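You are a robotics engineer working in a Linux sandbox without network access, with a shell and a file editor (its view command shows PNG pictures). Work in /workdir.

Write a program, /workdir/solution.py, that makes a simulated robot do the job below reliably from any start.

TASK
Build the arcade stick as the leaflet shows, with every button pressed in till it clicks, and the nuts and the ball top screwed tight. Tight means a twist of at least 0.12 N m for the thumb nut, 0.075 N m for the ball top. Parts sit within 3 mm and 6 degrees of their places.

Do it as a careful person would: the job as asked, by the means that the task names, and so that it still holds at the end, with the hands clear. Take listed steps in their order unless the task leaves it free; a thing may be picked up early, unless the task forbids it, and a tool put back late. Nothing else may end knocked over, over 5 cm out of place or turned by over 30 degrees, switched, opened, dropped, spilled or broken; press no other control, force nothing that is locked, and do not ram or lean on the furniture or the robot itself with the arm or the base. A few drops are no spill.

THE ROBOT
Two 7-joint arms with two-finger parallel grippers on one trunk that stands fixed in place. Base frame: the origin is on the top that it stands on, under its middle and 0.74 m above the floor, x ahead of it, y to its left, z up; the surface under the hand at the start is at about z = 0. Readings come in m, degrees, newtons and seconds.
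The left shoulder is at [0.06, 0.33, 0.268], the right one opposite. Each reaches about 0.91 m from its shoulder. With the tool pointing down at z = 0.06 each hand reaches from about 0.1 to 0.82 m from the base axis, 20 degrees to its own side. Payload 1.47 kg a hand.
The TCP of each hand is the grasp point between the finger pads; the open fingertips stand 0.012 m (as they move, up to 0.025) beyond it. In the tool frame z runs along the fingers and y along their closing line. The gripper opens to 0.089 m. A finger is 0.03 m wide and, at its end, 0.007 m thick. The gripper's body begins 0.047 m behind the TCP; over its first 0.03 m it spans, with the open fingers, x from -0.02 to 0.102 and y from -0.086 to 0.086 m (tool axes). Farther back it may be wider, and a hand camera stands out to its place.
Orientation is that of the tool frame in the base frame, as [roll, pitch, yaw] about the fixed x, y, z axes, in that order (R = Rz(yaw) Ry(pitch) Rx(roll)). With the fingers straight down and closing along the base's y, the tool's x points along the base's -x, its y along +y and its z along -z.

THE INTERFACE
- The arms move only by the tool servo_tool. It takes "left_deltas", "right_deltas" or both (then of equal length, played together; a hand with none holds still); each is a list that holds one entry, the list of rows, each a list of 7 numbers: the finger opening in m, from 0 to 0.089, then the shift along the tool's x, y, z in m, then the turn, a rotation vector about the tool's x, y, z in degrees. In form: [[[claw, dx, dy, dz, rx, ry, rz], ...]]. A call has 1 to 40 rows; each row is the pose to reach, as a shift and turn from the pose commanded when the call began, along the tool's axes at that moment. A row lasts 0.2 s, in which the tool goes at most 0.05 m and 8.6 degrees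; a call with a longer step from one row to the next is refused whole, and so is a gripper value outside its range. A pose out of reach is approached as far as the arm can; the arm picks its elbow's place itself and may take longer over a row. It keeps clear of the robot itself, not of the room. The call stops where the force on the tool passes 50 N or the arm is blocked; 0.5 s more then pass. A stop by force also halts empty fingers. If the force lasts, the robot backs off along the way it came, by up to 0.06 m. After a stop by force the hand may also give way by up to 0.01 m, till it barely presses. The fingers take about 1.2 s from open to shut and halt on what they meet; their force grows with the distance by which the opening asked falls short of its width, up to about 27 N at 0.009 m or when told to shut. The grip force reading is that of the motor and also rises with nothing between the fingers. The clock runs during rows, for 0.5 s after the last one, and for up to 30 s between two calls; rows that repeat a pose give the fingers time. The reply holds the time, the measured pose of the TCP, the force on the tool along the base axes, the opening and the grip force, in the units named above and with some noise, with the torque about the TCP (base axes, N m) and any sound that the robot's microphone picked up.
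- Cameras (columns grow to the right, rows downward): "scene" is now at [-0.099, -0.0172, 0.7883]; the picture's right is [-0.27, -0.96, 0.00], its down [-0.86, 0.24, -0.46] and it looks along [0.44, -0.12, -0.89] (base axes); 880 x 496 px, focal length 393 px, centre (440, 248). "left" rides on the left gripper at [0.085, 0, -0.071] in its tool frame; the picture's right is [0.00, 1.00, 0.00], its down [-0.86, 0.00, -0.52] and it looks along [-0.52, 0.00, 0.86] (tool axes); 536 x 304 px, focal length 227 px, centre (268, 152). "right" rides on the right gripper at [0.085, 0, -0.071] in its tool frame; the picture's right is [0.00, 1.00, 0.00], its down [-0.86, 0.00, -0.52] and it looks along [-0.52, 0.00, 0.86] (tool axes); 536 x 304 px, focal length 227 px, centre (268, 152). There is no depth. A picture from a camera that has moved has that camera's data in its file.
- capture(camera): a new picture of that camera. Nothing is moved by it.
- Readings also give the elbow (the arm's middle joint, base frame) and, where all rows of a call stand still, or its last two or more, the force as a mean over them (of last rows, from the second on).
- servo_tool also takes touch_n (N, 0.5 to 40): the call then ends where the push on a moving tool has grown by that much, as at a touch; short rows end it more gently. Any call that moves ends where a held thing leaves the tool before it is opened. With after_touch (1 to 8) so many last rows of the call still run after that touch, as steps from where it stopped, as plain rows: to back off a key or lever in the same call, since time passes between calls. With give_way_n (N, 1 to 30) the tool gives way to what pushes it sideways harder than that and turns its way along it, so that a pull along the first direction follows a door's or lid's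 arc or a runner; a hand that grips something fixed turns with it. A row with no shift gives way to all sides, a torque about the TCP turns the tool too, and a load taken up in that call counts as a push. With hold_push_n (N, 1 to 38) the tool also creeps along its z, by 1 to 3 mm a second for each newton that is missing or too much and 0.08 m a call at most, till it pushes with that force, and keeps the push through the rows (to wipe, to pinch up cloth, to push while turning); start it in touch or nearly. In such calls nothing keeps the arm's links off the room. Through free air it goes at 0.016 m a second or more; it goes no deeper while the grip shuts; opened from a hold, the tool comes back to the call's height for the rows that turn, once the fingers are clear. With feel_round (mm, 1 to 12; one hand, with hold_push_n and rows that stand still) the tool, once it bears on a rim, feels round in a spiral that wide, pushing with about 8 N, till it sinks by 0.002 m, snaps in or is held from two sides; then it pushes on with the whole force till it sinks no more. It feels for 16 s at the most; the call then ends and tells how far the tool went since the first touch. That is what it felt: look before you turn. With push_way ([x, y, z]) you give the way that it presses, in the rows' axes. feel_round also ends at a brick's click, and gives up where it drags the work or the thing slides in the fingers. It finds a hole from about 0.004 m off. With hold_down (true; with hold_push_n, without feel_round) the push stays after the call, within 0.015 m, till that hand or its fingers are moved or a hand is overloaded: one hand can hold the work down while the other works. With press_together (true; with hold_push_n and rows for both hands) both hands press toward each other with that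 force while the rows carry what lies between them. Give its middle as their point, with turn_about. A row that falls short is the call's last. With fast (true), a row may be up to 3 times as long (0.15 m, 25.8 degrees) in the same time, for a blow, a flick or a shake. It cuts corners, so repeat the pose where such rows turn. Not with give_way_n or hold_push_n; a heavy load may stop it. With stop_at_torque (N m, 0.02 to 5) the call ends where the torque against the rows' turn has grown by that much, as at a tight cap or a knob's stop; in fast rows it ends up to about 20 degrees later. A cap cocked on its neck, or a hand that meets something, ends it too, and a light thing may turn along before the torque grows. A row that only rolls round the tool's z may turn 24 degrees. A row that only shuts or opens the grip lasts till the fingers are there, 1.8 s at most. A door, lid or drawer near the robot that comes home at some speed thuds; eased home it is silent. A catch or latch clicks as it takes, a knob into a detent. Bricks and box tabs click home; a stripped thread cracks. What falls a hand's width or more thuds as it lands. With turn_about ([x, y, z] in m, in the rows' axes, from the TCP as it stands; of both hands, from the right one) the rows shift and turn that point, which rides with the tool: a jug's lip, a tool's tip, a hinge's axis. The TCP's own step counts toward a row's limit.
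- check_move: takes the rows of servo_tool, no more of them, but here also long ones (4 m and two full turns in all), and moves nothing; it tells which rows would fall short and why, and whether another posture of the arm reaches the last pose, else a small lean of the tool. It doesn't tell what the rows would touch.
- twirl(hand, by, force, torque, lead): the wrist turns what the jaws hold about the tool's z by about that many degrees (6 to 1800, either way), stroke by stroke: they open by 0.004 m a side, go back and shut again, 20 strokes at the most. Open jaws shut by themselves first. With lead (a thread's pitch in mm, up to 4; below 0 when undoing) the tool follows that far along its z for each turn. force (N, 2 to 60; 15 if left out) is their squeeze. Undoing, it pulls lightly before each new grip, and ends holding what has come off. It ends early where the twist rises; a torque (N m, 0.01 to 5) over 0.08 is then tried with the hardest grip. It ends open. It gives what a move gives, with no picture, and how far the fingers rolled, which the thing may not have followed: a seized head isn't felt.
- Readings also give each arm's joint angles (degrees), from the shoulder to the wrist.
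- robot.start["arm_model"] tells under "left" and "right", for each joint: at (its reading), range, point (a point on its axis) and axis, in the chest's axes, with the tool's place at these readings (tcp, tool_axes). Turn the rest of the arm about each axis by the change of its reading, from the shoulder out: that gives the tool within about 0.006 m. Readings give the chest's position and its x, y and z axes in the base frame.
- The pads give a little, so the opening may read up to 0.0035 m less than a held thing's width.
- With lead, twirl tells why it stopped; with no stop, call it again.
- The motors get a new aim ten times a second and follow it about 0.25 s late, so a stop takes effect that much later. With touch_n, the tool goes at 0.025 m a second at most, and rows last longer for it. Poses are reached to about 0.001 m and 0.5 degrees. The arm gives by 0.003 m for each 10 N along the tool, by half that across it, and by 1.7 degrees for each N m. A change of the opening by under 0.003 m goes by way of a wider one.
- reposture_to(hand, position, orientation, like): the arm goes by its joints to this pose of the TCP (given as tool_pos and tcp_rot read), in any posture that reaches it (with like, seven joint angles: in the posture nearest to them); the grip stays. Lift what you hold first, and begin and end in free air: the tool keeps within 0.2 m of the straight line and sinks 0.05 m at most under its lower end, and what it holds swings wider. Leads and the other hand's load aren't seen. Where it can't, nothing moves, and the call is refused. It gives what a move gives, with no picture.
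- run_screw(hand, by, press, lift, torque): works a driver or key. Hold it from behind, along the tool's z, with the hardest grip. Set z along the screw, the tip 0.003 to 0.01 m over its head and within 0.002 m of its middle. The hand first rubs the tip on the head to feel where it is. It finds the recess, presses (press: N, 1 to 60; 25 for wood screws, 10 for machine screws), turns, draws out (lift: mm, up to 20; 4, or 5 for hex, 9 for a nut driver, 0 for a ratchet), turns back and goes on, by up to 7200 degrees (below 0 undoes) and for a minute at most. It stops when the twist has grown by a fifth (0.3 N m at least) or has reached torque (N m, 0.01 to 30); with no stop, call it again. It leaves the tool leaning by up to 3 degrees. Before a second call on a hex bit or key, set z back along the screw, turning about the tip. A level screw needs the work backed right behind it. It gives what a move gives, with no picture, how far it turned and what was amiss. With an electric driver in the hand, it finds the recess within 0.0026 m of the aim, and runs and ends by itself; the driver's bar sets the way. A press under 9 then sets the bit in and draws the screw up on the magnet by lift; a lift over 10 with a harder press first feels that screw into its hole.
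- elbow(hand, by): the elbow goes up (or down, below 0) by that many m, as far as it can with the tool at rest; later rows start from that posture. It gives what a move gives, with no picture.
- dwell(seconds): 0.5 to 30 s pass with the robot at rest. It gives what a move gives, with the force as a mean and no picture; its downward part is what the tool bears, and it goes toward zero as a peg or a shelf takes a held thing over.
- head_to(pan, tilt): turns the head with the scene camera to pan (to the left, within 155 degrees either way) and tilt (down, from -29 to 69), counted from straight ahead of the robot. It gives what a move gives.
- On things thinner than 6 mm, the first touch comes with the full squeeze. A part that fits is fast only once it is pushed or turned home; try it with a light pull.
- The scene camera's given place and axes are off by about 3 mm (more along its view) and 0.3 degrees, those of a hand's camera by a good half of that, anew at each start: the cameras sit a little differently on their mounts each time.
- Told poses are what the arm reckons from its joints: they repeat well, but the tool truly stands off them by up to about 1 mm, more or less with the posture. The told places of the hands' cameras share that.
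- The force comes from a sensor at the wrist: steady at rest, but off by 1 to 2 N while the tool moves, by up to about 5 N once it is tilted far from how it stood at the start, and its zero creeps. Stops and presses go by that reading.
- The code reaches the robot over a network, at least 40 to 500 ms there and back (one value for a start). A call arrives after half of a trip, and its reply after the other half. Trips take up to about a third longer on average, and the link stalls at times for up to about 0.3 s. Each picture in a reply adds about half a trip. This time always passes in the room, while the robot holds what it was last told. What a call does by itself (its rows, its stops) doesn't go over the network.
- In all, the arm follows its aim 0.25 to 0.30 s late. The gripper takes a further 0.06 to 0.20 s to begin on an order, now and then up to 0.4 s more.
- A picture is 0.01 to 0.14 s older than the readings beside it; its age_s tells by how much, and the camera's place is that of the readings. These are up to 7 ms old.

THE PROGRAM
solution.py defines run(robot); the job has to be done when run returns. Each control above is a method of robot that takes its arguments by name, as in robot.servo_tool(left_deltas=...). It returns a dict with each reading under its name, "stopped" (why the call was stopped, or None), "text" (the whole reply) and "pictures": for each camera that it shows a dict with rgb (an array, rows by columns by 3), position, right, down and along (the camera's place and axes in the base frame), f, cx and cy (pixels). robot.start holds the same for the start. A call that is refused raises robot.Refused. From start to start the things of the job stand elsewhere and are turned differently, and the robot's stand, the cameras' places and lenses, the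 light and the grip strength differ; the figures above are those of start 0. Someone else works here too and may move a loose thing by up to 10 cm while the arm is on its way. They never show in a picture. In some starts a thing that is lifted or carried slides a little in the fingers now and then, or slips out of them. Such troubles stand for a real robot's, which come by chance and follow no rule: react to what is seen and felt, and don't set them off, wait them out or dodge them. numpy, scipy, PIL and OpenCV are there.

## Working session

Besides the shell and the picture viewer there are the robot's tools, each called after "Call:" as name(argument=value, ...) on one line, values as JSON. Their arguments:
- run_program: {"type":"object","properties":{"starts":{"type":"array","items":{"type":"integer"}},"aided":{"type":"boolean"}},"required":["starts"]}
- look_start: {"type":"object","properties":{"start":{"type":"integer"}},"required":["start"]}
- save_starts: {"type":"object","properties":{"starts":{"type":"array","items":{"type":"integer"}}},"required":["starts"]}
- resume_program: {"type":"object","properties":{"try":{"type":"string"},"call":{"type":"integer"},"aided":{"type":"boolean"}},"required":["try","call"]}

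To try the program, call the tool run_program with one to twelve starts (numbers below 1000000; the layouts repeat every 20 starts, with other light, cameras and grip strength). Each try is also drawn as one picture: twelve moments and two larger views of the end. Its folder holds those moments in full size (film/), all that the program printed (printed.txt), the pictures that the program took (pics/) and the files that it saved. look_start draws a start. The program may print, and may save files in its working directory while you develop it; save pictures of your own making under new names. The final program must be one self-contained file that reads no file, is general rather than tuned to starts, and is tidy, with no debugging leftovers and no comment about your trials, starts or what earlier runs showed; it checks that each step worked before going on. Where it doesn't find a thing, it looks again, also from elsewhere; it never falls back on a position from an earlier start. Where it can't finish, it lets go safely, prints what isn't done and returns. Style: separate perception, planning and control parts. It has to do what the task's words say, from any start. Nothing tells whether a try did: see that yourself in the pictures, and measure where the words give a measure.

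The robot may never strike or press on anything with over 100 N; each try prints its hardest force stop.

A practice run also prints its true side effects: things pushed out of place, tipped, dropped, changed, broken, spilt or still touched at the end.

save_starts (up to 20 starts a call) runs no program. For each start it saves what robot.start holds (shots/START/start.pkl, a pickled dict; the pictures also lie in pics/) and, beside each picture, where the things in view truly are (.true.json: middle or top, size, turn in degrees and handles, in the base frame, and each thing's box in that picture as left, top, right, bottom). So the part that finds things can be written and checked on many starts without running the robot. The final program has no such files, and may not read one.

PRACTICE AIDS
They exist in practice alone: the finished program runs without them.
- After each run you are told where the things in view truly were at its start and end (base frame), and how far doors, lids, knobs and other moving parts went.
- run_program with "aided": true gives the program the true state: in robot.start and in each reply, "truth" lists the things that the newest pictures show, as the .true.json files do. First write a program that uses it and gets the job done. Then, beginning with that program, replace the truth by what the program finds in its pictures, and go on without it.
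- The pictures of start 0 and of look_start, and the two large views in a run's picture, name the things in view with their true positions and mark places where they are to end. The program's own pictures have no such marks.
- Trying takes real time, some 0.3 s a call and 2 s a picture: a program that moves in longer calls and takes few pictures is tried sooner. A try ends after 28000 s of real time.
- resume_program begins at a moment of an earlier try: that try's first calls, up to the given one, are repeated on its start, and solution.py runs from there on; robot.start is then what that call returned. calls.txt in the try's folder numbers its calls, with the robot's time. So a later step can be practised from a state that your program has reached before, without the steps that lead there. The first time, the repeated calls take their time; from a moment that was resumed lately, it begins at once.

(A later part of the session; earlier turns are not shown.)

```bash
cd /workdir && cat src/grasps.py
```

```text
from planning import *
# ============================================================================
# Planning: grasps, seats and views
# ============================================================================

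@dataclass
class Handling:
    """How a kind is held and put in. Heights of the part's foot are over the table.

    width: what the grip reads on it; contact: height of the grip over its foot; depth: how far the fingertips reach below that;
    meets: foot height where it first can bear on something; enters: foot height to lower it to; seat: foot height when done.
    """
    width: float
    contact: float
    depth: float
    meets: float
    enters: float
    seat: float
    play: float = 0.014


HANDLING = {
    LEVER: Handling(0.052, 0.032, 0.007, 0.022, 0.008, 0.008),
    BOARD: Handling(0.040, 0.006, 0.004, 0.022, 0.013, 0.013),
    PANEL: Handling(0.0595, 0.003, 0.005, 0.063, 0.048, 0.048, play=0.0085),
    NUT: Handling(0.0195, 0.0105, 0.0065, 0.063, 0.056, 0.051),
    TEAL: Handling(0.0328, 0.022, 0.006, 0.051, 0.044, 0.030),
    ORANGE: Handling(0.0328, 0.022, 0.006, 0.051, 0.044, 0.030),
    WHITE: Handling(0.0268, 0.022, 0.006, 0.051, 0.044, 0.030),
    SLEEVE: Handling(0.0136, 0.030, 0.008, 0.091, 0.042, 0.042),
    WASHER: Handling(0.0375, 0.0012, 0.0032, 0.091, 0.0545, 0.051),
    BALL: Handling(0.0347, 0.0148, 0.0098, 0.091, 0.085, 0.082)}


LEANS = (-58, -53, -48, -35, -20, 20, 30, 36, 48)
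DRAG = 0.06


def seat_at(kind, spot):
    """Where a part belongs, in the case's frame; `spot` is in mm."""
    return Pose([*np.array(spot) * MM, HANDLING[kind].seat])


def entry_to(kind, seat):
    """Where the fingers leave a part, before it is pressed or screwed home."""
    return seat.raised(HANDLING[kind].enters - HANDLING[kind].seat)


def fingers_at(point, R, width, depth, inset, floor):
    """The tool pose with axes R whose fingertips reach `depth` beyond `point` and stay above `floor`.

    Leaning fingers hold the point `inset` below their middle line.
    """
    lower_edge = np.sign(np.round(-R[2, 0], 3))
    tool = Pose(point - R @ (lower_edge * inset, 0, fingertip(width) - depth), R)
    return tool.raised(max(floor - lowest_finger(tool, width), 0))


def lowest_finger(tool, width):
    return tool([(x, 0, fingertip(width)) for x in (-FINGER_HALF_WIDTH, FINGER_HALF_WIDTH)])[:, 2].min()


def pinch(kind, pose, heading, pitch, inset=0.0, floor=0.0, width=None):
    """The tool pose that grips an upright part from outside."""
    handling = HANDLING[kind]
    depth = min(handling.depth, 0.005) if pitch else handling.depth
    floor += min(0.0015, handling.contact - 0.003)
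    return fingers_at(pose.raised(handling.contact).p, tool_down(heading, pitch), width or handling.width, depth, inset, floor)


def panel_pinch(pose, flipped, pitch):
    """The tool pose that dips a corner of each finger into a hole of the panel, to pinch the web between them."""
    back, front = WHITE_HOLES[0], ORANGE_HOLES[0]
    across = unit(back - front)
    middle = (back - 12.3 * across + front + 15.3 * across) / 2 * MM
    R = tool_down(bearing(across) - 90 + 180 * flipped, pitch if flipped else -pitch)
    dip = min(HANDLING[PANEL].depth, pose((*middle, PANEL.height))[2] - 0.0003)
    across_tip, along_edge = 0.002 / np.sin(np.radians(pitch)), 0.002 / np.cos(np.radians(pitch))
    bearing_point = ((FINGER_HALF_WIDTH - across_tip) * (1 if flipped else -1), 0, fingertip(0.061) - along_edge)
    return pose @ Pose(np.r_[middle, PANEL.height - dip + 0.004] - R @ bearing_point, R)


def grasps(kind, pose, pitches=(0,), inset=0.0, floor=0.0, width=None):
    """Tool poses that take an upright part, with their costs."""
    if kind is PANEL:
        return [(panel_pinch(pose, flipped, pitch), (pitch - 30) / 4 + 6 * flipped) for flipped in (0, 1) for pitch in (30, 36, 42)]
    headings = pose.yaw + np.arange(0, 360, {LEVER: 90, BOARD: 180}.get(kind, 15))
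    return [(pinch(kind, pose, heading, pitch, inset, floor, width), lean_cost(pitch)) for heading in headings for pitch in pitches]


def lean_cost(pitch):
    return abs(pitch) / 15 + (pitch < 0)


def closing_lines(kind, pose):
    """The ways to close the fingers on a part that lies any way: level lines, with the width and the point to grip at."""
    handling, axis = HANDLING[kind], pose.R[:, 2]
    waist = pose((0, 0, min(handling.contact, 0.022)))
    if kind.symmetry:
        ways = [([pose.R[:, k]], 2 * kind.half[k], waist) for k in (0, 1)]
    elif kind is BALL or abs(axis[2]) > 0.95:
        ways = [(rot_z(np.arange(0, 180, 15))[:, 0], handling.width, waist)]
    else:
        ways = [([unit(np.cross(UP, axis))], handling.width, waist), ([axis], kind.height, pose((0, 0, kind.height / 2)))]
    return [(lines, width, point) for lines, width, point in ways if abs(lines[0][2]) < 0.35]


def righting_grasps(kind, pose, lines, width, point, off_middle):
    """Tool poses that take a fallen part, the cheaper the more upright it can be set down from them."""
    floor, options = corners(kind, pose)[:, 2].min() + 0.0015, []
    for line, side, pitch, aside in itertools.product(lines, (90, -90), (0, *LEANS), {0, off_middle, -off_middle}):
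        tool = fingers_at(point + aside * np.cross(UP, line), tool_down(bearing(line) + side, pitch), width, 0.005, 0.004, floor)
        options.append((tool, lean_cost(pitch) + 300 * abs(aside) + footings(kind, tool, tool.inverse() @ pose)[0][1]))
    return options


@dataclass
class Manner:
    """A way to take a part: tool poses with costs, what the grip will read, and how much wider the fingers come down.

    Unless the manner is `direct`, the part has to be set down and taken anew. The grip may read less by `leeway`.
    With a `pull`, the part is not gripped but dragged that far under the fingertips.
    """
    options: list
    width: float
    play: float
    cost: float = 0.0
    direct: bool = False
    leeway: float = 0.0
    pull: tuple = (0.0, 0.0, 0.0)

    @property
    def least_cost(self):
        return self.cost + min(cost for _, cost in self.options)


def manners(part, reluctance):
    """The ways to take the part, the cheapest first; leaning to take an upright one costs `reluctance` more."""
    kind, pose, handling = part.kind, part.pose, HANDLING[part.kind]
    if kind is PANEL:
        return [Manner(grasps(kind, pose), handling.width, handling.play, direct=True)]
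    if not part.standing:
        return [Manner(righting_grasps(kind, pose, lines, width, point, 0.01 * bool(kind.symmetry)), width, play, cost)
                for play, cost in ((handling.play, 0), (0.007, 4)) for lines, width, point in closing_lines(kind, pose)]
    floor = pose.p[2] * part.fallen
    ways = [Manner(grasps(kind, pose, floor=floor), handling.width, handling.play, direct=True),
            Manner(grasps(kind, pose, LEANS, 0.007, floor), handling.width, handling.play, reluctance),
            Manner(grasps(kind, pose, LEANS, -0.007, floor), handling.width, 0.008, reluctance + 5)]
    if kind is BOARD:
        lengthwise = grasps(kind, pose @ upright((0, 0, 0), 90), (0, *LEANS), 0.007, floor, 2 * kind.half[0])
        ways.append(Manner(lengthwise, 2 * kind.half[0], 0.01, reluctance + 5))
    return ways


def makeshifts(scene, part):
    """Ways to get a part out of a tight spot: a grip across it at any angle, or else a drag."""
    kind, points = part.kind, corners(part.kind, part.pose)
    if kind.symmetry:
        return drags(scene, part) if kind is BOARD else []
    lines = rot_z(np.arange(0, 180, 15))[:, 0]
    width, narrowest = np.ptp(points @ lines.T, axis=0).max(), min(HANDLING[kind].width, max(kind.height, 0.013))
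    options = righting_grasps(kind, part.pose, lines, width, (points.min(0) + points.max(0)) / 2, 0.007)
    return [Manner(options, width, play, leeway=width - narrowest) for play in (0.014, 0.007)] + drags(scene, part)


def drags(scene, part):
    """Ways to drag a part over the table into the open, under the shut fingers, which lean the way that it goes.

    The fingers had best bear on its rear end; from its middle they tip it over, which also brings it nearer.
    """
    points, tips, ways = corners(part.kind, part.pose), block((-15, 15), (-9, 9), (fingertip(SHUT) / MM,)), []
    for heading in range(0, 360, 30):
        ahead, options = rot_z(heading)[:, 0], []
        room = room_at(scene, points.mean(0) + np.outer(np.linspace(0, DRAG, 9), ahead), part)
        if room[0] <= 0 or room.min() < min(room[0], part.kind.reach) - 0.003:
            continue
        for side, cost in [(UP - 0.6 * ahead, 0)] + [(UP, 2.5)] * part.standing:
            contact = outermost(points, side, 0.0007) + 0.004 * ahead
            for turn, lean, roll in itertools.product(range(-12, 15, 4), (30, 55), range(0, 360, 10)):
                R = tool_down(heading + turn, -lean) @ rot_z(roll)
                options.append((Pose(contact - R @ outermost(tips, -R[2], 0.002), R), cost + lean / 15))
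        ways.append(Manner(options, SHUT, 0.0, 100 - 500 * min(room[-1], 0.08), pull=tuple(DRAG * ahead)))
    return sorted(ways, key=lambda way: way.cost)[:3]


def outermost(points, direction, within):
    """The middle of those points that lie farthest in this direction."""
    return points[points @ direction > (points @ direction).max() - within].mean(0)


def footings(kind, taken, in_hand):
    """Tool poses that let the held part go on the table at the origin, with their costs; the best first.

    It is stood upright if the hand stays clear of the table for that; else it gets a quarter turn, or lies as it was `taken`.
    """
    lay = taken @ in_hand
    turns = [unit(np.cross(lay.R[:, 2], UP)) * lay.tilt] + [angle * taken.R[:, 1] for angle in (0, 90, -90) if lay.tilt > 25]
    options = []
    for turn in turns:
        pose = Pose(R=rot_vec(turn) @ lay.R)
        tool = pose.raised(-corners(kind, pose)[:, 2].min()) @ in_hand.inverse()
        palm = (tool(PALM_SPHERES[:, :3])[:, 2] - PALM_SPHERES[:, 3]).min()
        fall, lean = max(-lowest_finger(tool, HANDLING[kind].width), 0.018 - palm, 0), 180 - tool.tilt
        if not turn.any() or lean < 59 and fall < 0.014 and not 1 < pose.tilt < 60:
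            options.append((tool.raised(fall), pose.tilt / 5 + lean / 30 + 200 * fall))
    return sorted(options, key=lambda option: option[1]) or [(taken.shifted(-lay.p * (1, 1, 0)), 40.0)]


def placings(kind, target, in_hand):
    """Tool poses that bring the held part to `target`."""
    return [target @ Pose(R=rot_z(turn)) @ in_hand.inverse() for turn in np.arange(0, 360, kind.symmetry or 15)]


def with_view_of(scene, tools):
    """Costs for tool poses over the case: the camera sees the open case best from its rim, the panel from its middle."""
    off_middle = [norm((tool(CAMERA_IN_TOOL.p) - scene.case.p)[:2]) for tool in tools]
    return [(tool, 15 * off if scene.closed else 50 * max(0.095 - off, 0)) for tool, off in zip(tools, off_middle)]


def room_at(scene, points, without=None):
    """How far these places on the table are from the nearest thing."""
    solids = scene.solids(without) + [solid_of(CASE, scene.case)]
    return np.min([scene.room.distance(points * (1, 1, 0))] + [solid.plan_distance(points) for solid in solids], 0)


def free_spots(scene, kind, near):
    """Yields places on the table where there is room to stand a part, with their costs; the best first."""
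    points = table_grid(0.0)[::6, ::6].reshape(-1, 3)
    points = points[(points[:, 0] > 0.13) & (points[:, 0] < 0.47) & (points[:, 1] > scene.room.wall_y + 0.15)]
    points = points[(norm(points[:, :2] - ARM_FOOT.centre) > 0.26) & (room_at(scene, points) > kind.reach + 0.012)]
    cost = 150 * np.maximum(kind.reach + 0.04 - room_at(scene, points), 0) + 3 * norm((points - near)[:, :2])
    given = []
    for k in np.argsort(cost):
        if all(norm(points[k] - spot) > 0.05 for spot in given):
            given.append(points[k])
            yield points[k], cost[k]


def load_spheres(kind, in_hand):
    """Spheres (tool frame) round a held part."""
    if kind is PANEL:
        spheres = [(x, y, 0.0015, 0.018) for x in np.linspace(-0.1, 0.1, 7) for y in np.linspace(-0.065, 0.065, 5)]
    else:
        spheres = [(0, 0, kind.height / 2, max(kind.reach, kind.height / 2))]
    spheres = np.array(spheres)
    return np.c_[in_hand(spheres[:, :3]), spheres[:, 3]]


def views(target, distance, aside=(0,), best_pitch=-31):
    """Tool poses from which the camera sees `target`, by one of the angles `aside` off its middle, with their costs."""
    options = []
    for heading, pitch, angle in itertools.product(range(0, 360, 30), (-46, -31, -15, 0), aside):
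        R = tool_down(heading, pitch)
        camera = Pose(R=R) @ CAMERA_IN_TOOL
        cost = abs(pitch - best_pitch) / 10 + abs(angle) / 12 + abs(best_pitch) / 10 * abs(np.sin(np.radians(heading)))
        options.append((Pose(target - distance * camera.R @ rot_y(angle)[:, 2] - camera.p, R), cost))
    return options
```

```bash
cd /workdir && cat src/skills.py
```

```text
from control import *
# ============================================================================
# Control: the skills of the working hand
# ============================================================================

@dataclass
class Load:
    """The part in the hand, its pose in the tool frame, and the tool's pose when it was taken."""
    kind: Kind
    in_hand: Pose
    taken: Pose


@dataclass
class Thread:
    """A screwed part's pitch (m), its squeeze (m) while it is run down, and the twist (N m) to tighten it to."""
    lead: float
    squeeze: float
    twist: float


THREADS = {NUT: Thread(0.0008, 0.0045, 0.18), BALL: Thread(0.001, 0.004, 0.13)}


class Worker:
    """The right hand with its camera: goes places, looks, takes parts and puts them in.

    `lost_at` is the place round which a part has to be sought, after it fell or was not where it had been.
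    """

    CARRY_HEIGHT = 0.13
    PICK_RISE = 0.095
    STROKES = (280.0, 160.0)
    DABS = [radius * MM * rot_z(angle)[:, 0] for radius, step in ((0, 360), (1.0, 60), (1.9, 40)) for angle in range(0, 360, step)]

    def __init__(self, link, scene, arm, idle_arm):
        self.link = link
        self.scene = scene
        self.arm = arm
        self.idle_arm = idle_arm
        self.planner = Planner(arm.kin, scene, np.vstack([HEAD_POLE, idle_arm.spheres()]))
        self.correction = np.zeros(7)
        self.load = None
        self.lost_at = None

    # ---- looking ----

    def picture(self):
        self.link.call('dwell', seconds=0.5)
        shot = self.link.call('capture', camera=self.arm.side)['pictures'][self.arm.side]
        links = self.arm.spheres()[:len(self.arm.kin.link_of)]
        fingers = [self.arm.pose(piece) for piece in finger_pieces(self.arm.width)]
        log('  picture', self.link.calls, self.link.reply['time'], self.arm.pose.p / MM, self.arm.q.round())  # DEV
        dump(self, shot)  # DEV
        return Picture(shot, self.correction, np.vstack([self.planner.rest_of_robot, links]), fingers)

    def picture_from(self, target, distance):
        aside = (-38, 38) if self.load and self.load.kind is PANEL else (0,)
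        self.visit(views(np.asarray(target, float), distance, aside), self.arm.width, 0.0)
        return self.picture()

    def look(self, options, opening):
        """A picture from one of these tool poses, with the fingers at `opening`; None if the arm can't get to any."""
        if self.arm.opening > opening:
            self.arm.grip(opening)
        plan = self.plan(options, opening, 0.0)
        if plan is None:
            return None
        self.travel(*plan)
        if self.arm.opening < opening:
            self.arm.grip(opening)
        return self.picture()

    def pictures_round(self, target, distance):
        """Up to three close pictures of a place, each from another side."""
        options, pictures = views(target, distance, (0, -32, 32), best_pitch=0), []
        options = [(tool, cost + 10 * self.scene.behind_case(target, tool(CAMERA_IN_TOOL.p))) for tool, cost in options]
        while options and len(pictures) < 3 and (picture := self.look(options, FULL_OPEN)):
            pictures.append(picture)
            options = [(tool, cost) for tool, cost in options if norm(tool(CAMERA_IN_TOOL.p) - picture.eye) > 0.6 * distance]
        return pictures

    def calibrate(self, panel):
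        """Finds how the camera truly sits on the hand, from pictures of the panel taken while the tool rolls."""
        spots = [panel((x, y, 0.13)) for x in (-0.03, 0.03) for y in (-0.03, 0.03)]
        self.visit([(Pose(p, tool_down(heading)), 0.0) for p in spots for heading in range(0, 360, 30)], FULL_OPEN, 0.0, spin=110)
        pictures = []
        for turn in (-110, 110, 110):
            self.arm.play(self.arm.roll(turn), FULL_OPEN)
            pictures.append(self.picture())
        self.arm.play(self.arm.roll(-110))
        fit = find_panel(pictures, least=0.15)
        if fit is not None:
            fit = refine(pictures, PANEL.shape, fit.pose, SLIDE_AND_TURN + CAMERA, (8, 5, 3, 2, 1.5, 1.5), count=400)
            log('calibration', pictures[0].correction, fit.pose.p / MM, fit.pose.yaw, fit.quality, fit.seen)  # DEV
        if fit is None or fit.quality < 0.55:
            raise Trouble('the panel was not seen well enough to set the camera by')
        self.correction = pictures[0].correction
        self.scene.add_panel(fit)

    # ---- going places ----

    def plan(self, options, width, rise, spin=0.0, without=None, slanted=False):
        """The best site among `options` that there is a route to, and that route; or None."""
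        load = self.load and load_spheres(self.load.kind, self.load.in_hand)
        sites = self.planner.sites(options, self.arm.q, width, self.scene.solids(without), rise, load, spin, slanted)
        plans = []
        for site in itertools.islice(sites, 8):
            if any(other.cost <= site.cost for other, _ in plans):
                break
            route = self.planner.route(self.arm.q, site.q, max(width, self.arm.width), self.scene.solids(), load)
            if route is not None:
                site.cost += (norm(np.diff([self.arm.q, *route], axis=0)).sum() - norm(site.q - self.arm.q)) / 50
                plans.append((site, route))
        return min(plans, key=lambda plan: plan[0].cost, default=None)

    def travel(self, site, route):
        for q in route:
            self.go_by_joints(q, site.hover if q is route[-1] else None)
        return site

    def go_by_joints(self, q, pose=None, halvings=3):
        """One leg of a route. A leg that is refused is cut in two; from one that is blocked, the arm backs out."""
        start = self.arm.q
        try:
            stopped = self.arm.reposture(q, pose)
        except self.link.robot.Refused:
            log('   refused', self.arm.q.round(), q.round())  # DEV
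            if not halvings:
                self.planner.shunned.append(q)
                raise
            self.go_by_joints((start + q) / 2, None, halvings - 1)
            return self.go_by_joints(q, pose, halvings - 1)
        if np.abs(self.arm.q - q).max() > 12 or stopped: log('   posture off', self.arm.q.round(1), q.round())  # DEV
        self.check(None)
        if stopped:
            self.planner.shunned.append(q)
            self.arm.reposture(self.arm.q + (start - self.arm.q) * min(1.0, 15 / np.abs(start - self.arm.q).max(initial=1)))
            self.check(stopped)
        if norm(np.subtract(*self.arm.kin.spheres([self.arm.q, q], PALM_SPHERES)[0])).max() > 0.08:
            self.planner.shunned.append(q)
            raise Trouble('the arm took another posture than planned')

    def visit(self, options, width, rise, spin=0.0):
        """Goes to hover over one of the tool poses in `options`."""
        plan = self.plan(options, width, rise, spin)
        if plan is None:
            raise Trouble('there is no free way to the place')
        return self.travel(*plan)

    def check(self, stopped):
        """Makes sure that a move through free air ended well and that the load is still there."""
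        if self.load and self.arm.width < self.arm.opening + 0.003:
            kind = self.load.kind
            self.lose(kind, (self.arm.pose @ self.load.in_hand).p)
            self.arm.grip(self.arm.opening + 0.018)
            raise Trouble(f'the {kind.name} slipped out of the fingers')
        if stopped:
            self.planner.shunned += [self.arm.q] * ('left the tool' not in stopped)
            raise Trouble(f'the arm was stopped: {stopped}')

    def lose(self, kind, place):
        """Notes that a part lies somewhere round `place`, in any stance."""
        self.load, self.lost_at = None, place * (1, 1, 0)
        self.scene.upset.add(kind)

    def rise_to(self, height, way_up=UP):
        """Lifts the tool till the TCP is at `height`, or as far as the arm can."""
        if height > self.arm.aim.p[2]:
            stopped = self.arm.shift((height - self.arm.aim.p[2]) * way_up, step=0.025)
            self.check(None if stopped == OUT_OF_REACH else stopped)

    def sink(self, goal, free, touch, way_up=UP, step=0.004):
        """Goes over `goal`, then down: briskly till `free` above it, and on by feel. Returns the height that is left."""
        height = self.arm.aim.p[2] - goal.p[2]
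        free = min(free, height)
        self.check(self.arm.move(goal.shifted(height * way_up), goal.shifted(free * way_up), step=0.02))
        aim = self.arm.aim_for(goal)
        stopped = self.arm.move(aim.shifted(max(free - 0.002, 0) * way_up), aim, step=step, touch_n=touch)
        left = self.arm.pose.p[2] - goal.p[2]
        self.check(stopped if stopped == OUT_OF_REACH and left > 0.0035 else None)
        return left

    # ---- taking and setting down ----

    def approach(self, part, ways):
        """Hovers over the part, ready to take it in the best of these ways; returns the site and that manner, or None."""
        plans = []
        for manner in ways:
            if all(cost > manner.least_cost + 2 for cost, *_ in plans):
                plan = self.plan(manner.options, manner.width + manner.play, self.PICK_RISE, without=part, slanted=not manner.direct)
                plans += [(plan[0].cost + manner.cost, plan, manner)] if plan else []
        if not plans:
            log(' no grasp', part.kind.name, part.pose.p / MM)  # DEV
            return None
        _, plan, manner = min(plans, key=lambda entry: entry[0])
        opening = manner.width + manner.play
        if self.arm.opening > opening:
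            self.arm.grip(opening)
        site = self.travel(*plan)
        if self.arm.opening < opening:
            self.arm.grip(opening)
        log(' approach', part.kind.name, part.pose.p / MM, 'leaning' * (not manner.direct), round(180 - site.work.tilt), round(site.cost, 1), manner.width, manner.play, manner.leeway, np.array(manner.pull))  # DEV
        return site, manner

    def take(self, part, site, manner):
        """Looks at the part from the site and lifts or drags it; returns whether it is in the hand."""
        kind, expected, opening = part.kind, part.pose, self.arm.opening
        part = self.scene.confirm(self.picture(), part)
        if part is None:
            log('   not there')  # DEV
            self.lost_at = expected.p * (1, 1, 0) if self.scene.lacking(kind) else None
            return False
        turn = float(wrap(Pose(R=part.pose.R @ expected.R.T).yaw, kind.symmetry or 360)) if part.turn_shows else 0.0
        motion = upright(part.pose.p, turn) @ Pose(-expected.p)
        goal = motion @ site.work
        log('   seen', part.pose.p / MM, round(turn, 1), round(part.merit, 2), truth(self, kind, part.pose))  # DEV
        ends = [goal.p - site.hover.p + shift for shift in {(0.0, 0.0, 0.0), manner.pull}]
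        if abs(turn) > 12 or not all(self.planner.can_sink(self.arm.q, end, site.way_up, opening, self.scene.solids(part)) for end in ends):
            log('   replan')  # DEV
            return False
        if self.sink(goal, max(part.solids()[0].top - lowest_finger(goal, manner.width), 0) + 0.014, 5, site.way_up) > 0.003:
            log('   sink short', (self.arm.pose.p - goal.p) / MM)  # DEV
            self.planner.bumped.append(goal)
        elif any(manner.pull):
            self.drag(manner.pull)
        else:
            self.arm.grip(manner.width - manner.leeway - 0.012)
            log('   grip', self.arm.width, (self.arm.pose.p - goal.p) / MM)  # DEV
            if abs(self.arm.width - manner.width + manner.leeway / 2) < manner.leeway / 2 + (0.003 if part.standing else 0.005):
                self.load = Load(kind, self.arm.pose.inverse() @ motion @ expected, self.arm.pose)
            else:
                self.arm.grip(opening)
        self.scene.take(part)
        if self.load is None:
            self.lose(kind, part.pose.p + self.arm.pose.p - goal.p)
        self.rise_to(site.hover.p[2], site.way_up)
        return self.load is not None

    def drag(self, pull):
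        """Bears lightly on what lies under the fingertips and draws it along."""
        start = self.arm.aim
        rows = [start] * 5 + self.arm.line(start, start.shifted(np.array(pull)), 0.0025)
        self.arm.play(rows, hold_push_n=6, push_way=(-UP @ start.R).tolist())
        log('   dragged', (self.arm.pose.p - start.p) / MM, self.arm.force, self.arm.q.round())  # DEV

    def release(self, play):
        self.load = None
        self.arm.grip(self.arm.width + play)

    def set_down(self):
        """Lays the panel back on its stand, and any other part on a free spot of the table, as upright as it can."""
        load, play = self.load, HANDLING[self.load.kind].play
        if load.kind is PANEL and PANEL in self.scene.homes:
            site = self.visit([(self.scene.homes[PANEL] @ load.in_hand.inverse(), 0.0)], self.arm.width + play, self.PICK_RISE)
        else:
            site = self.hover_over_free_spot(play)
        self.sink(site.work.raised(-0.002), 0.014, 3)
        pose = self.arm.pose @ load.in_hand
        log('   set down', pose.p / MM, round(pose.tilt), round(180 - site.work.tilt), 'fall', round(corners(load.kind, pose)[:, 2].min() / MM, 1))  # DEV
        self.release(play)
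        if load.kind in self.scene.upset:
            self.lose(load.kind, pose.p)
        else:
            self.scene.loose.append(Part(load.kind, upright(pose.p * (1, 1, 0), pose.yaw), 2.0, 0.002, fallen=load.kind in STAND_HEIGHT))
        self.rise_to(site.hover.p[2], site.way_up)

    def hover_over_free_spot(self, play):
        kind, in_hand = self.load.kind, self.load.in_hand
        for _ in range(3):
            plans = (self.plan(options, self.arm.width + play, self.PICK_RISE)
                     for tool, _ in footings(kind, self.load.taken, in_hand) for options in self.handy_places(tool))
            plan = next(filter(None, plans), None)
            if plan is None:
                break
            site = self.travel(*plan)
            self.scene.update(self.past_load(self.picture()), kind)
            if room_at(self.scene, (site.work @ in_hand).p) > kind.reach + 0.01:
                return site
        raise Trouble('there is no free spot on the table')

    def handy_places(self, footing):
        """Yields batches of tool poses that leave the part on free spots, turned so that it is easy to take again."""
        kind, in_hand, options = self.load.kind, self.load.in_hand, []
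        turns = np.arange(0, 360, 30)
        spots = itertools.islice(free_spots(self.scene, kind, self.arm.pose.p), 16)
        for count, (spot, cost) in enumerate(spots, 1):
            tools = [upright(spot, turn) @ footing for turn in turns]
            parts = [Part(kind, tool @ in_hand, 2.0, 0.001) for tool in tools]
            efforts = np.array([self.effort(part) for part in parts] if parts[0].turn_shows else [self.effort(parts[0])] * len(turns))
            efforts = (np.roll(efforts, 1) + 2 * efforts + np.roll(efforts, -1)) / 4
            options += [(tool, cost + effort) for tool, effort in zip(tools, efforts) if effort < 5]
            if options and count % 4 == 0:
                yield options
                options = []

    def effort(self, part):
        """How much harder than at its best the part would be to take where it lies, up to a limit."""
        manner = min(manners(part, 20), key=lambda manner: manner.least_cost)
        best = [(tool, cost + manner.cost - manner.least_cost) for tool, cost in manner.options if cost + manner.cost < manner.least_cost + 4]
        sites = self.planner.sites(best, None, manner.width + manner.play, self.scene.solids(), self.PICK_RISE, slanted=not manner.direct)
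        return min([12.0] + [site.cost for site in itertools.islice(sites, 1)])

    def past_load(self, picture):
        """The picture with the held part masked out."""
        return picture.without(self.load.kind.shape.placed(self.arm.pose @ self.load.in_hand).pieces) if self.load else picture

    # ---- putting in ----

    def sight_load(self, picture):
        """Measures how the part lies in the fingers; one that hangs askew is set down."""
        kind, tool = self.load.kind, self.arm.pose
        fit = sight_held(picture, kind, tool @ self.load.in_hand)
        log('   held', ((tool.inverse() @ fit.pose).p - self.load.in_hand.p) / MM, fit.pose.p / MM, round(fit.pose.yaw, 1), 'lean', round(fit.pose.tilt, 1), round(fit.quality, 2), round(fit.seen, 2), truth(self, kind, fit.pose))  # DEV
        if fit.quality > 0.3:
            self.load.in_hand = tool.inverse() @ fit.pose
        if fit.quality <= 0.3 or fit.pose.tilt > 5:
            self.put_aside(f'the {kind.name} hangs askew in the fingers')

    def put_aside(self, reason):
        """Sets the held part down, to be looked at and taken anew."""
        self.scene.upset.add(self.load.kind)
        self.set_down()
        raise Trouble(reason)

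    def sight_case(self, picture):
        """Brings the case's pose up to date; returns False if it had to be sought anew from above."""
        if self.scene.track_case(self.past_load(picture)):
            return True
        for x, y in ((0, 0), (0.05, 0.07), (0.05, -0.07)):
            if self.scene.refind_case(self.past_load(self.picture_from(self.scene.case.p + (x, y, 0), 0.36))):
                return False
        raise Trouble('the case is not to be seen')

    def hover_over(self, kind, seat):
        """Goes over a seat, with its part or without. Returns the site and the stroke that the tool is free to roll there."""
        handling, entry = HANDLING[kind], self.scene.case @ entry_to(kind, seat)
        tools = placings(kind, entry, self.load.in_hand) if self.load else [tool for tool, _ in grasps(kind, entry)]
        options, width = with_view_of(self.scene, tools), handling.width + (0.009 if kind in THREADS else 0.002)
        plans = [(self.plan(options, width, self.CARRY_HEIGHT - handling.enters, stroke / 2), stroke)
                 for stroke in (self.STROKES if kind in THREADS else (0.0,))]
        plans = [(plan[0].cost - stroke / 40, plan, stroke) for plan, stroke in plans if plan]
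        if not plans:
            raise Trouble(f'there is no free way to the seat of the {kind.name}')
        _, plan, stroke = min(plans, key=lambda entry: entry[0])
        log(' hover', kind.name, round(plan[0].cost, 1), stroke)  # DEV
        return self.travel(*plan), stroke

    def insert(self, seat):
        """Lowers the held part into its seat, as far as it goes in the fingers. Returns the site and the stroke."""
        kind, site = self.load.kind, None
        entry = entry_to(kind, seat)
        for _ in range(3):
            if site is None:
                if kind is PANEL and not self.peek_past_panel(entry):
                    continue
                site, stroke = self.hover_over(kind, seat)
            picture = self.picture()
            self.sight_load(picture)
            if kind is not PANEL and not self.sight_case(picture):
                site = None
                continue
            if kind is WASHER:
                self.scene.track_shaft(self.past_load(picture))
            held, target = self.arm.pose @ self.load.in_hand, self.scene.case @ entry.shifted(self.scene.shaft_shift)
            turn = float(wrap(target.yaw - held.yaw, kind.symmetry)) if kind.symmetry else 0.0
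            goal = upright(target.p, turn) @ Pose(-held.p) @ Pose(self.arm.pose.p, self.arm.aim.R)
            if self.lower_in(goal):
                return site, stroke
            self.rise_to(site.hover.p[2])
        return self.put_aside(f'the {kind.name} does not go in')

    def peek_past_panel(self, entry):
        """The held panel hides the case from above, so the case is sighted from beside it, unless the panel fills the view."""
        if self.load.in_hand.inverse()(CAMERA_IN_TOOL.p)[2] < 0.07:
            return True
        shifts = [(0, 0.11, 0), (0, -0.11, 0), (0.12, 0, 0)]
        options = [(self.scene.case @ entry.shifted(shift) @ self.load.in_hand.inverse(), 0.0) for shift in shifts]
        self.visit([(tool.raised(self.CARRY_HEIGHT - entry.p[2]), cost) for tool, cost in options], self.arm.width, 0.0)
        return self.sight_case(self.picture())

    def lower_in(self, goal):
        """Sinks the part to `goal`; where it catches on a rim, pushes a little harder and then feels round for the way in."""
        def left():
            self.check(None)
            return self.arm.pose.p[2] - goal.p[2]

        handling, beyond, near_enough, on_a_rim = HANDLING[self.load.kind], 0.001, 0.0028, 0.0045
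        free = handling.meets - handling.enters + beyond + 0.007
        if self.load.kind is not WASHER:
            self.sink(goal.raised(-beyond), free, 3)
        elif not self.dab_in(goal, free):
            return False
        for feel in (False, True):
            if left() > near_enough or not feel: log('   left', round(left() / MM, 1), (self.arm.pose.p - goal.p)[:2] / MM, truth(self, self.load.kind, self.arm.pose @ self.load.in_hand))  # DEV
            if feel and left() > on_a_rim:
                self.arm.play([self.arm.aim] * 2, hold_push_n=8, feel_round=3, push_way=(-UP @ self.arm.aim.R).tolist())
            if left() > near_enough:
                self.arm.shift(-(left() + beyond) * UP, step=0.002, touch_n=7)
        return left() < near_enough

    def dab_in(self, goal, free):
        """Tries spots round `goal` with light touches till the washer, too thin to be rubbed round, goes over the sleeve."""
        rim = HANDLING[SLEEVE].seat + SLEEVE.height - HANDLING[WASHER].enters
        self.sink(goal.raised(rim + 0.004), free - rim - 0.004, 2.5)
        for shift in self.DABS:
            left = self.sink(goal.shifted(shift), free, 2.5, step=0.002)
            log('   dab', shift / MM, round(left / MM, 1), (self.arm.pose.p - goal.p)[:2] / MM, truth(self, WASHER, self.arm.pose @ self.load.in_hand))  # DEV
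            if left < rim - 0.008:
                return True
            self.rise_to(goal.p[2] + max(left, rim) + 0.004)
        return False

    def press(self, button, clicks):
        """Presses the button that rests in its hole with the shut fingers; `clicks` were heard before it was put there."""
        over = Pose(button.raised(TEAL.height + fingertip(SHUT)).p, self.arm.aim.R)
        self.check(self.arm.move(over.raised(0.022), step=0.02))
        self.arm.grip(SHUT)
        for force in (7, 14, 25):
            left = self.sink(over.raised(-0.012), 0.019, force) - 0.012
            log('   press', force, self.link.clicks - clicks, round(left / MM, 1))  # DEV
            self.check(self.arm.move(over.raised(0.007), step=0.01))
            if self.link.clicks > clicks:
                break
        if abs(left) > 0.0025:
            raise Trouble('the button did not go home')

    def screw(self, kind, pose, stroke):
        """Runs the part that stands on its thread at `pose` down stroke by stroke, and tightens it."""
        handling, thread = HANDLING[kind], THREADS[kind]
        loose, middle = handling.width + 0.009, Pose(pinch(kind, pose, 0, 0).p, self.arm.aim.R)
        way = pose.p[2] - handling.seat
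        self.load = None
        self.arm.grip(loose)
        if self.sink(middle, 0.02, 5) > 0.003:
            raise Trouble(f'the fingers do not get round the {kind.name}')

        def roll_back_to(angle):
            now = (middle.inverse() @ self.arm.aim).yaw
            self.check(self.arm.play(self.arm.roll(angle - now, start=middle @ Pose(R=rot_z(now))), loose))

        for _ in range(int(1.7 * (handling.enters - handling.seat) / thread.lead * 360 / stroke) + 3):
            roll_back_to(-stroke / 2)
            stopped = self.arm.play(self.arm.roll(stroke, thread.lead * (way > 0)), handling.width - thread.squeeze, stop_at_torque=0.07)
            if abs(self.arm.width - handling.width) > 0.003:
                raise Trouble(f'the {kind.name} is not between the fingers')
            advance = thread.lead * (way > 0) * ((middle.inverse() @ self.arm.aim).yaw + stroke / 2) / 360
            middle, way = middle.raised(-advance), way - advance
            if stopped:
                log('   strokes', _ + 1, round(way / MM, 1), truth(self, kind, self.arm.pose))  # DEV
                roll_back_to(-stroke / 4)
                reply = self.arm.call('twirl', by=60, force=15, torque=thread.twist, lead=thread.lead / MM)
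                self.arm.grip(loose)
                if 'rose to the torque' in reply['text']:
                    return
        raise Trouble(f'the {kind.name} does not get tight')
```

```bash
cd /workdir && cat src/control.py src/planning.py
```

```text
from grasps import *
# ============================================================================
# Control: the arms
# ============================================================================

OUT_OF_REACH = 'the place is out of reach'


class Trouble(Exception):
    """A step did not work out."""


class Arm:
    """One arm's moves. It keeps track of the commanded pose, which the rows are relative to."""

    def __init__(self, link, side):
        self.link = link
        self.side = side
        self.kin = Kinematics(link.robot.start['arm_model'][side], np.array(link.reply['chest position']))
        self.aim = self.pose
        self.opening = FULL_OPEN

    def reading(self, name):
        return np.array(self.link.reply[f'{self.side}_{name}'])

    @property
    def pose(self):
        return Pose(self.reading('tool_pos'), Rotation.from_euler('xyz', self.reading('tcp_rot'), degrees=True).as_matrix())

    @property
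    def q(self):
        return self.reading('joint angles')

    @property
    def width(self):
        return float(self.reading('width'))

    @property
    def force(self):
        return self.reading('force')

    def spheres(self):
        centres, radii = self.kin.spheres(self.q, np.vstack([PALM_SPHERES, finger_spheres(self.width)]))
        return np.c_[centres, radii]

    def aim_for(self, pose):
        """The pose to command so that the tool comes to stand at `pose`, given how far it stands off its aim now."""
        return pose.shifted(self.aim.p - self.pose.p)

    def call(self, name, **arguments):
        """Runs a control that leaves the tool wherever it ends."""
        reply = self.link.call(name, hand=self.side, **arguments)
        self.aim = self.pose
        return reply

    def play(self, poses, opening=None, **options):
        """Sends the tool through `poses`, one row each; returns why it stopped early, or None."""
        opening = self.opening if opening is None else float(np.clip(opening, 0, FULL_OPEN))
        back = self.aim.inverse()
        rows = [[opening, *map(float, back(p.p)), *map(float, turn_of(back.R @ p.R))] for p in poses]
        reply = self.link.call('servo_tool', **{f'{self.side}_deltas': [rows]}, **options)
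        self.opening = opening
        short = 'out of reach' in reply['text'] and norm(self.pose.p - poses[-1].p) > 0.002
        stopped = reply['stopped'] or (OUT_OF_REACH if short else None)
        self.aim = self.pose if stopped or 'hold_push_n' in options else poses[-1]
        return stopped

    def line(self, start, goal, step):
        turn = turn_of(goal.R @ start.R.T)
        count = int(max(1, np.ceil(norm(goal.p - start.p) / step), np.ceil(norm(turn) / 8)))
        return [Pose(start.p + (goal.p - start.p) * t, rot_vec(turn * t) @ start.R) for t in np.arange(1, count + 1) / count]

    def move(self, *goals, opening=None, step=0.04, rest=0, **options):
        """Straight moves through `goals`, followed by `rest` rows at rest."""
        poses = [self.aim]
        for goal in goals:
            poses += self.line(poses[-1], goal, step)
        return self.play(poses[1:] + poses[-1:] * rest, opening, **options)

    def shift(self, by, **options):
        return self.move(self.aim.shifted(np.asarray(by, float)), **options)

    def roll(self, degrees, lead=0.0, start=None):
        """Poses that turn the tool about its z and advance it by `lead` per turn; the first rows give the fingers time."""
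        angles = np.r_[np.sign(degrees) * np.array([0.5, 1]), np.linspace(0, degrees, int(abs(degrees) / 23.5) + 2)[1:]]
        return [(start or self.aim) @ Pose((0, 0, lead * angle / 360), rot_z(angle)) for angle in angles]

    def grip(self, opening):
        return self.play([self.aim], opening)

    def reposture(self, q, pose=None):
        pose = self.kin.tool(q) if pose is None else pose
        reply = self.call('reposture_to', position=pose.p.tolist(), like=q.tolist(),
                          orientation=Rotation.from_matrix(pose.R).as_euler('xyz', degrees=True).tolist())
        if not reply['stopped']:
            self.aim = pose
        return reply['stopped']


class Link:
    """The line to the robot; it remembers the newest readings."""

    def __init__(self, robot):
        self.robot = robot
        self.reply = robot.start
        self.clicks = 0

    def call(self, name, **arguments):
        self.reply = {**self.reply, **getattr(self.robot, name)(**arguments)}
        heard = [line for line in self.reply['text'].splitlines() if line.startswith('heard')]
        self.clicks += any('snap' in line or 'click' in line for line in heard)
        self.calls = getattr(self, 'calls', 0) + 1  # DEV
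        if self.reply['time'] > TIME_CAP: raise SystemError('time cap')  # DEV
        extra = [l for l in self.reply['text'].split('\n') if not l.startswith(('left_', 'right_', 'chest', 'head', 'time', 'left j', 'right j', 'taken'))]  # DEV
        extra = [l.split('; the commanded')[0].replace('(right hand): the force on the tool changed by as much as was asked', 'touch') for l in extra]  # DEV
        if name != 'capture' and any(extra): log('     #', self.calls, name, self.reply['time'], extra, np.array(self.reply['right_force']))  # DEV
        return self.reply
TIME_CAP = 2200  # DEV
def truth(worker, kind, pose):  # DEV
    things = [t for t in worker.link.reply.get('truth') or [] if t['name'].endswith(kind.name)]  # DEV
    if not things: return ''  # DEV
    t = min(things, key=lambda t: norm(np.array(t['centre'][:2]) - pose.p[:2]))  # DEV
    return f"TRUE {(np.array(t['centre']) * 1000).round().astype(int).tolist()} yaw {t.get('yaw')} tilt {t.get('tilt')} z {t.get('foot_top_z')}"  # DEV
def dump(worker, shot):  # DEV
    import pickle  # DEV
    state = dict(reply={k: v for k, v in worker.link.reply.items() if k not in ('pictures', 'text')}, correction=worker.correction, rest=worker.planner.rest_of_robot, spheres=worker.arm.spheres()[:len(worker.arm.kin.link_of)],  # DEV
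                 case=worker.scene.case and (worker.scene.case.p, worker.scene.case.R), room=(worker.scene.room.wall_y, worker.scene.room.leaflets), load=worker.load and (worker.load.kind.name, worker.load.in_hand.p, worker.load.in_hand.R),  # DEV
                 mounted=[(k.name, s.p) for k, s in worker.scene.mounted], loose=[(p.kind.name, p.pose.p, p.pose.R, p.merit, p.grain, p.fallen) for p in worker.scene.loose], homes=[(k.name, p.p, p.R) for k, p in worker.scene.homes.items()], upset=[k.name for k in worker.scene.upset], truth=worker.link.reply.get('truth'))  # DEV
    with open('states.pkl', 'ab') as out: pickle.dump((worker.link.calls, state), out)  # DEV
from scene import *
# ============================================================================
# Planning: postures and routes
# ============================================================================

@dataclass
class Site:
    """A planned visit: the posture at the hover point, the tool poses there and at the work, and the line between them."""
    q: np.ndarray
    hover: Pose
    work: Pose
    way_up: np.ndarray
    cost: float


class Planner:
    """Chooses postures and joint-space routes for one arm that keep clear of the room, the things and the robot.

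    It avoids the `shunned` postures, where the arm was held up, and the `bumped` tool poses, where the hand met something unseen.
    """

    LINK_MARGIN = (0.014, 0.045)
    PALM_MARGIN = (0.004, 0.025)
    FINGER_MARGIN = (0.0005, 0.008)
    TRAVEL_MARGIN = (0.012, 0.03)
    SELF_MARGIN = (0.022, 0.034)
    LINK_FLOOR = 0.09
    ELBOW_SWING = (85.0, 65.0)
    STRAIGHT_WRIST = 15.0
    CLUTTER_HEIGHT = 0.03
    LIMIT_MARGIN = np.array([8, 8, 8, 3, 8, 8, 10])

    def __init__(self, kin, scene, rest_of_robot):
        self.kin = kin
        self.scene = scene
        self.rest_of_robot = rest_of_robot
        self.shunned = []
        self.bumped = []
        self.random = np.random.default_rng(0)

    def slack(self, q, width, solids, load=None, travelling=False):
        """Clearance of postures `q`: below 0 is too close, 1 or more is ample. The robot takes no posture with the elbow down."""
        fingers = finger_spheres(width)
        hand = np.vstack([PALM_SPHERES, fingers] + ([] if load is None else [load]))
        centres, radii = self.kin.spheres(q, hand)
        n_links, n_palm = len(self.kin.link_of), len(PALM_SPHERES)
        link_of = np.r_[self.kin.link_of, np.full(len(hand), 6)]
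        margin = np.array([self.LINK_MARGIN] * n_links + [self.PALM_MARGIN] * n_palm
                          + [self.FINGER_MARGIN] * (len(hand) - n_palm))
        margin[link_of == 5] = (0.01, 0.03)
        if travelling:
            margin = np.maximum(margin, self.TRAVEL_MARGIN)
        gap = self.scene.room.distance(centres)
        floor = np.select([link_of == 0, link_of < 6], [-1.0, self.LINK_FLOOR], self.CLUTTER_HEIGHT if travelling else -0.01)
        floor[n_links:n_links + n_palm] = self.CLUTTER_HEIGHT if travelling else 0.01
        gap = np.minimum(gap, centres[..., 2] - floor)
        hand_centres = centres[..., n_links:, :]
        low, high = hand_centres.reshape(-1, 3).min(0), hand_centres.reshape(-1, 3).max(0)
        for solid in solids:
            reach = norm(np.array(solid.half)) + solid.radius + 0.06
            if solid.top > low[2] - 0.06 and norm(solid.centre[:2] - np.clip(solid.centre[:2], low[:2], high[:2])) < reach:
                gap[..., n_links:] = np.minimum(gap[..., n_links:], solid.distance(hand_centres))
        slack = ((gap - radii - margin[:, 0]) / (margin[:, 1] - margin[:, 0]))[..., link_of > 0].min(-1)

        others = np.vstack([self.rest_of_robot, self.kin.foot_guard])
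        gaps = [self._gap(centres[..., link_of > 0, :], radii[link_of > 0], others[:, :3], others[:, 3])]
        for near, far in ((link_of <= 1, link_of >= 4), (link_of == 1, link_of == 3), (link_of == 2, link_of >= 5), (link_of == 3, link_of == 6)):
            gaps.append(self._gap(centres[..., near, :], radii[near], centres[..., far, :], radii[far]))
        own = (np.min(gaps, 0) - self.SELF_MARGIN[0]) / (self.SELF_MARGIN[1] - self.SELF_MARGIN[0])
        elbow = (self.kin.elbow_swing(q) - self.ELBOW_SWING[0]) / (self.ELBOW_SWING[1] - self.ELBOW_SWING[0])
        return np.min([slack, own, elbow], 0)

    @staticmethod
    def _gap(a, ra, b, rb):
        a, b = a.astype(np.float32), b.astype(np.float32)
        square = np.sum(a * a, -1)[..., None] + np.sum(b * b, -1)[..., None, :] - 2 * a @ np.swapaxes(b, -1, -2)
        return (np.sqrt(np.maximum(square, 0)) - (ra[:, None] + rb).astype(np.float32)).min((-1, -2))

    def strain(self, q):
        """Penalty for postures near the joint limits or a singularity, with the wrist bent back or the elbow swung out."""
        near_limit = np.maximum(1 - self.kin.limit_gap(q) / (3 * self.LIMIT_MARGIN), 0) ** 2
        J = self.kin.jacobian(q) * np.array([1, 1, 1, 0.25, 0.25, 0.25])[:, None]
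        weakest = np.sqrt(np.maximum(np.linalg.eigvalsh(J @ np.swapaxes(J, -1, -2))[..., 0], 0))
        axes, origins = self.kin.frames(q)
        swing, behind = axes[3][..., 2, 1], np.maximum(-0.15 - origins[3][..., 0], 0)
        bent_back = q[..., 5] < self.STRAIGHT_WRIST
        return (4 * near_limit.sum(-1) + 8 * np.maximum(1 - weakest / 0.07, 0) ** 2 + 3 * swing ** 2 + 25 * behind + 4 * bent_back
                + np.maximum(np.abs(q[..., 1]) - 60, 0) / 5 + np.maximum(8 - np.abs(q[..., 1]), 0) / 5)

    def sites(self, options, now, width, solids, rise, load=None, spin=0.0, slanted=False):
        """Yields ways to work at one of `options` (pose, extra cost), coming down from `rise` above it; good ones first.

        With `spin`, the tool must also be free to roll that many degrees to either side.
        With `slanted`, it comes down on a line that leans half as much as the tool.
        """
        ways_up = np.array([UP - slanted * pose.R[:, 2] for pose, _ in options])
        ways_up /= ways_up[:, 2:]
        batches = [self.kin.postures(pose) for pose, _ in options]
        q = np.concatenate(batches)
        which = np.concatenate([np.full(len(b), k) for k, b in enumerate(batches)])
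        fits = (self.kin.limit_gap(q) > self.LIMIT_MARGIN + spin * np.eye(7)[6]).all(1)
        q, which = q[fits], which[fits]
        if not len(q):
            return
        cost = self.strain(q) + np.array([extra + 12 * self._bumps_at(pose) for pose, extra in options])[which]
        for posture in self.shunned:
            cost += 20 * (np.abs(q - posture)[:, :6].max(1) < 20)
        if now is not None:
            cost += np.abs(q - now)[:, :6].max(1) / 50 + np.abs(q - now)[:, 6] / 150
        slack = np.concatenate([self.slack(chunk, width, solids) for chunk in np.array_split(q, len(q) // 300 + 1)])
        order = np.argsort(np.where(slack > 0, cost + self._crowding(slack), np.inf))[:(slack > 0).sum()]
        for first in range(0, min(len(order), 900), 60):
            batch = order[first:first + 60]
            hovers, extra = self._approaches(q[batch], width, solids, rise * ways_up[which[batch]], load, spin)
            for k in np.argsort(cost[batch] + extra)[:min(np.isfinite(extra).sum(), 4)]:
                work, way_up = options[which[batch[k]]][0], ways_up[which[batch[k]]]
                yield Site(hovers[k], work.shifted(rise * way_up), work, way_up, float(cost[batch[k]] + extra[k]))

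    def _bumps_at(self, tool):
        return sum(norm(tool.p - other.p) < 0.015 and abs(tool.R[:, 1] @ other.R[:, 1]) > 0.8 for other in self.bumped)

    def can_sink(self, q, shift, way_up, width, solids):
        """Whether the tool can go on from posture `q` by `shift`, sideways first and then down."""
        down = shift[2] * way_up
        above = self.kin.follow(q, shift - down, steps=1)[-1]
        return self.slack(self.kin.follow(above, down, steps=5), width, solids).min() > -0.15

    def _approaches(self, q, width, solids, rise, load, spin):
        """The hover postures that lead down to `q`, and their extra costs; infinite where the way isn't free."""
        path = self.kin.follow(q, rise, steps=5)
        rolls = [self.kin.follow(q, np.zeros(3), way * spin * UP, steps=int(spin / 20) + 1) for way in (1, -1) if spin]
        checked = np.concatenate([path, *rolls])
        slack = np.minimum(self.slack(checked, width, solids).min(0), self.slack(path[-1], width, solids, load, True) + 0.01)
        ends = self.kin.frames(path[[0, -1]])[1][6]
        fits = (self.kin.limit_gap(checked) > self.LIMIT_MARGIN / 2).all((0, 2)) & (norm(ends[1] - ends[0] - rise) < 0.004)
        return path[-1], np.where(fits & (slack > 0), self._crowding(slack) + self.strain(path[-1]) / 2, np.inf)

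    @staticmethod
    def _crowding(slack):
        return 8 * np.maximum(1 - slack, 0) ** 2

    def route(self, start, goal, width, solids, load=None):
        """Postures to pass through on the way from `start` to `goal`, or None."""
        def slack(q):
            return self.slack(q, width, solids, load, travelling=True)

        ends = np.array([start, goal])
        allowed = np.minimum(slack(ends) - 0.05, 0)

        def clear(a, b):
            line = np.linspace(a, b, int(np.abs(b - a).max() / 2.5) + 2)
            near_end = np.abs(line[:, None] - ends).max(-1) < 25
            need = np.where(near_end, allowed, 0).min(1)
            coarse = slice(len(line) // 8, None, len(line) // 4 + 1)
            return bool((slack(line[coarse]) >= need[coarse]).all() and (slack(line) >= need).all())

        if clear(start, goal):
            return self._split([start, goal])
        lifted = [self.kin.follow(ends, h * UP)[-1] for h in (0.06, 0.14)]
        middle = [(pair[0] + pair[1]) / 2 for pair in lifted]
        for spread in (12, 30, 60):
            blend = self.random.random((150, 1))
            vias = lifted[0][0] * blend + lifted[0][1] * (1 - blend) + self.random.normal(0, spread, (150, 7))
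            vias = np.vstack(middle + lifted + [vias])
            vias = vias[(self.kin.limit_gap(vias) > self.LIMIT_MARGIN / 2).all(1)]
            vias = vias[slack(vias) > 0.3]
            length = norm(vias - start) + norm(vias - goal) + 150 * (1 + self.kin.frames(vias)[0][6][:, 2, 2])
            vias = vias[np.argsort(length)[:30]]
            from_start, to_goal = [], []
            for via in vias:
                first, second = clear(start, via), clear(via, goal)
                if first and second:
                    return self._split([start, via, goal])
                from_start += [via] * first
                to_goal += [via] * second
            for a, b in sorted(itertools.product(from_start, to_goal), key=lambda ab: norm(ab[0] - ab[1]))[:40]:
                if clear(a, b):
                    return self._split([start, a, b, goal])
        return None

    def _split(self, postures):
        """Cuts the legs that the robot would refuse: where the tool strays, and long ones with the wrist bent back."""
        result = []
        for a, b in zip(postures, postures[1:]):
            track = self.kin.frames(np.linspace(a, b, 15))[1][6]
            strays = norm(track - np.linspace(track[0], track[-1], 15)).max() > 0.14
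            sinks = track[:, 2].min() < min(track[0, 2], track[-1, 2]) - 0.03
            awkward = min(a[5], b[5]) < self.STRAIGHT_WRIST and np.abs(b - a)[:6].max() > 40
            result += self._split([a, (a + b) / 2, b]) if strays or sinks or awkward else [b]
        return result
```

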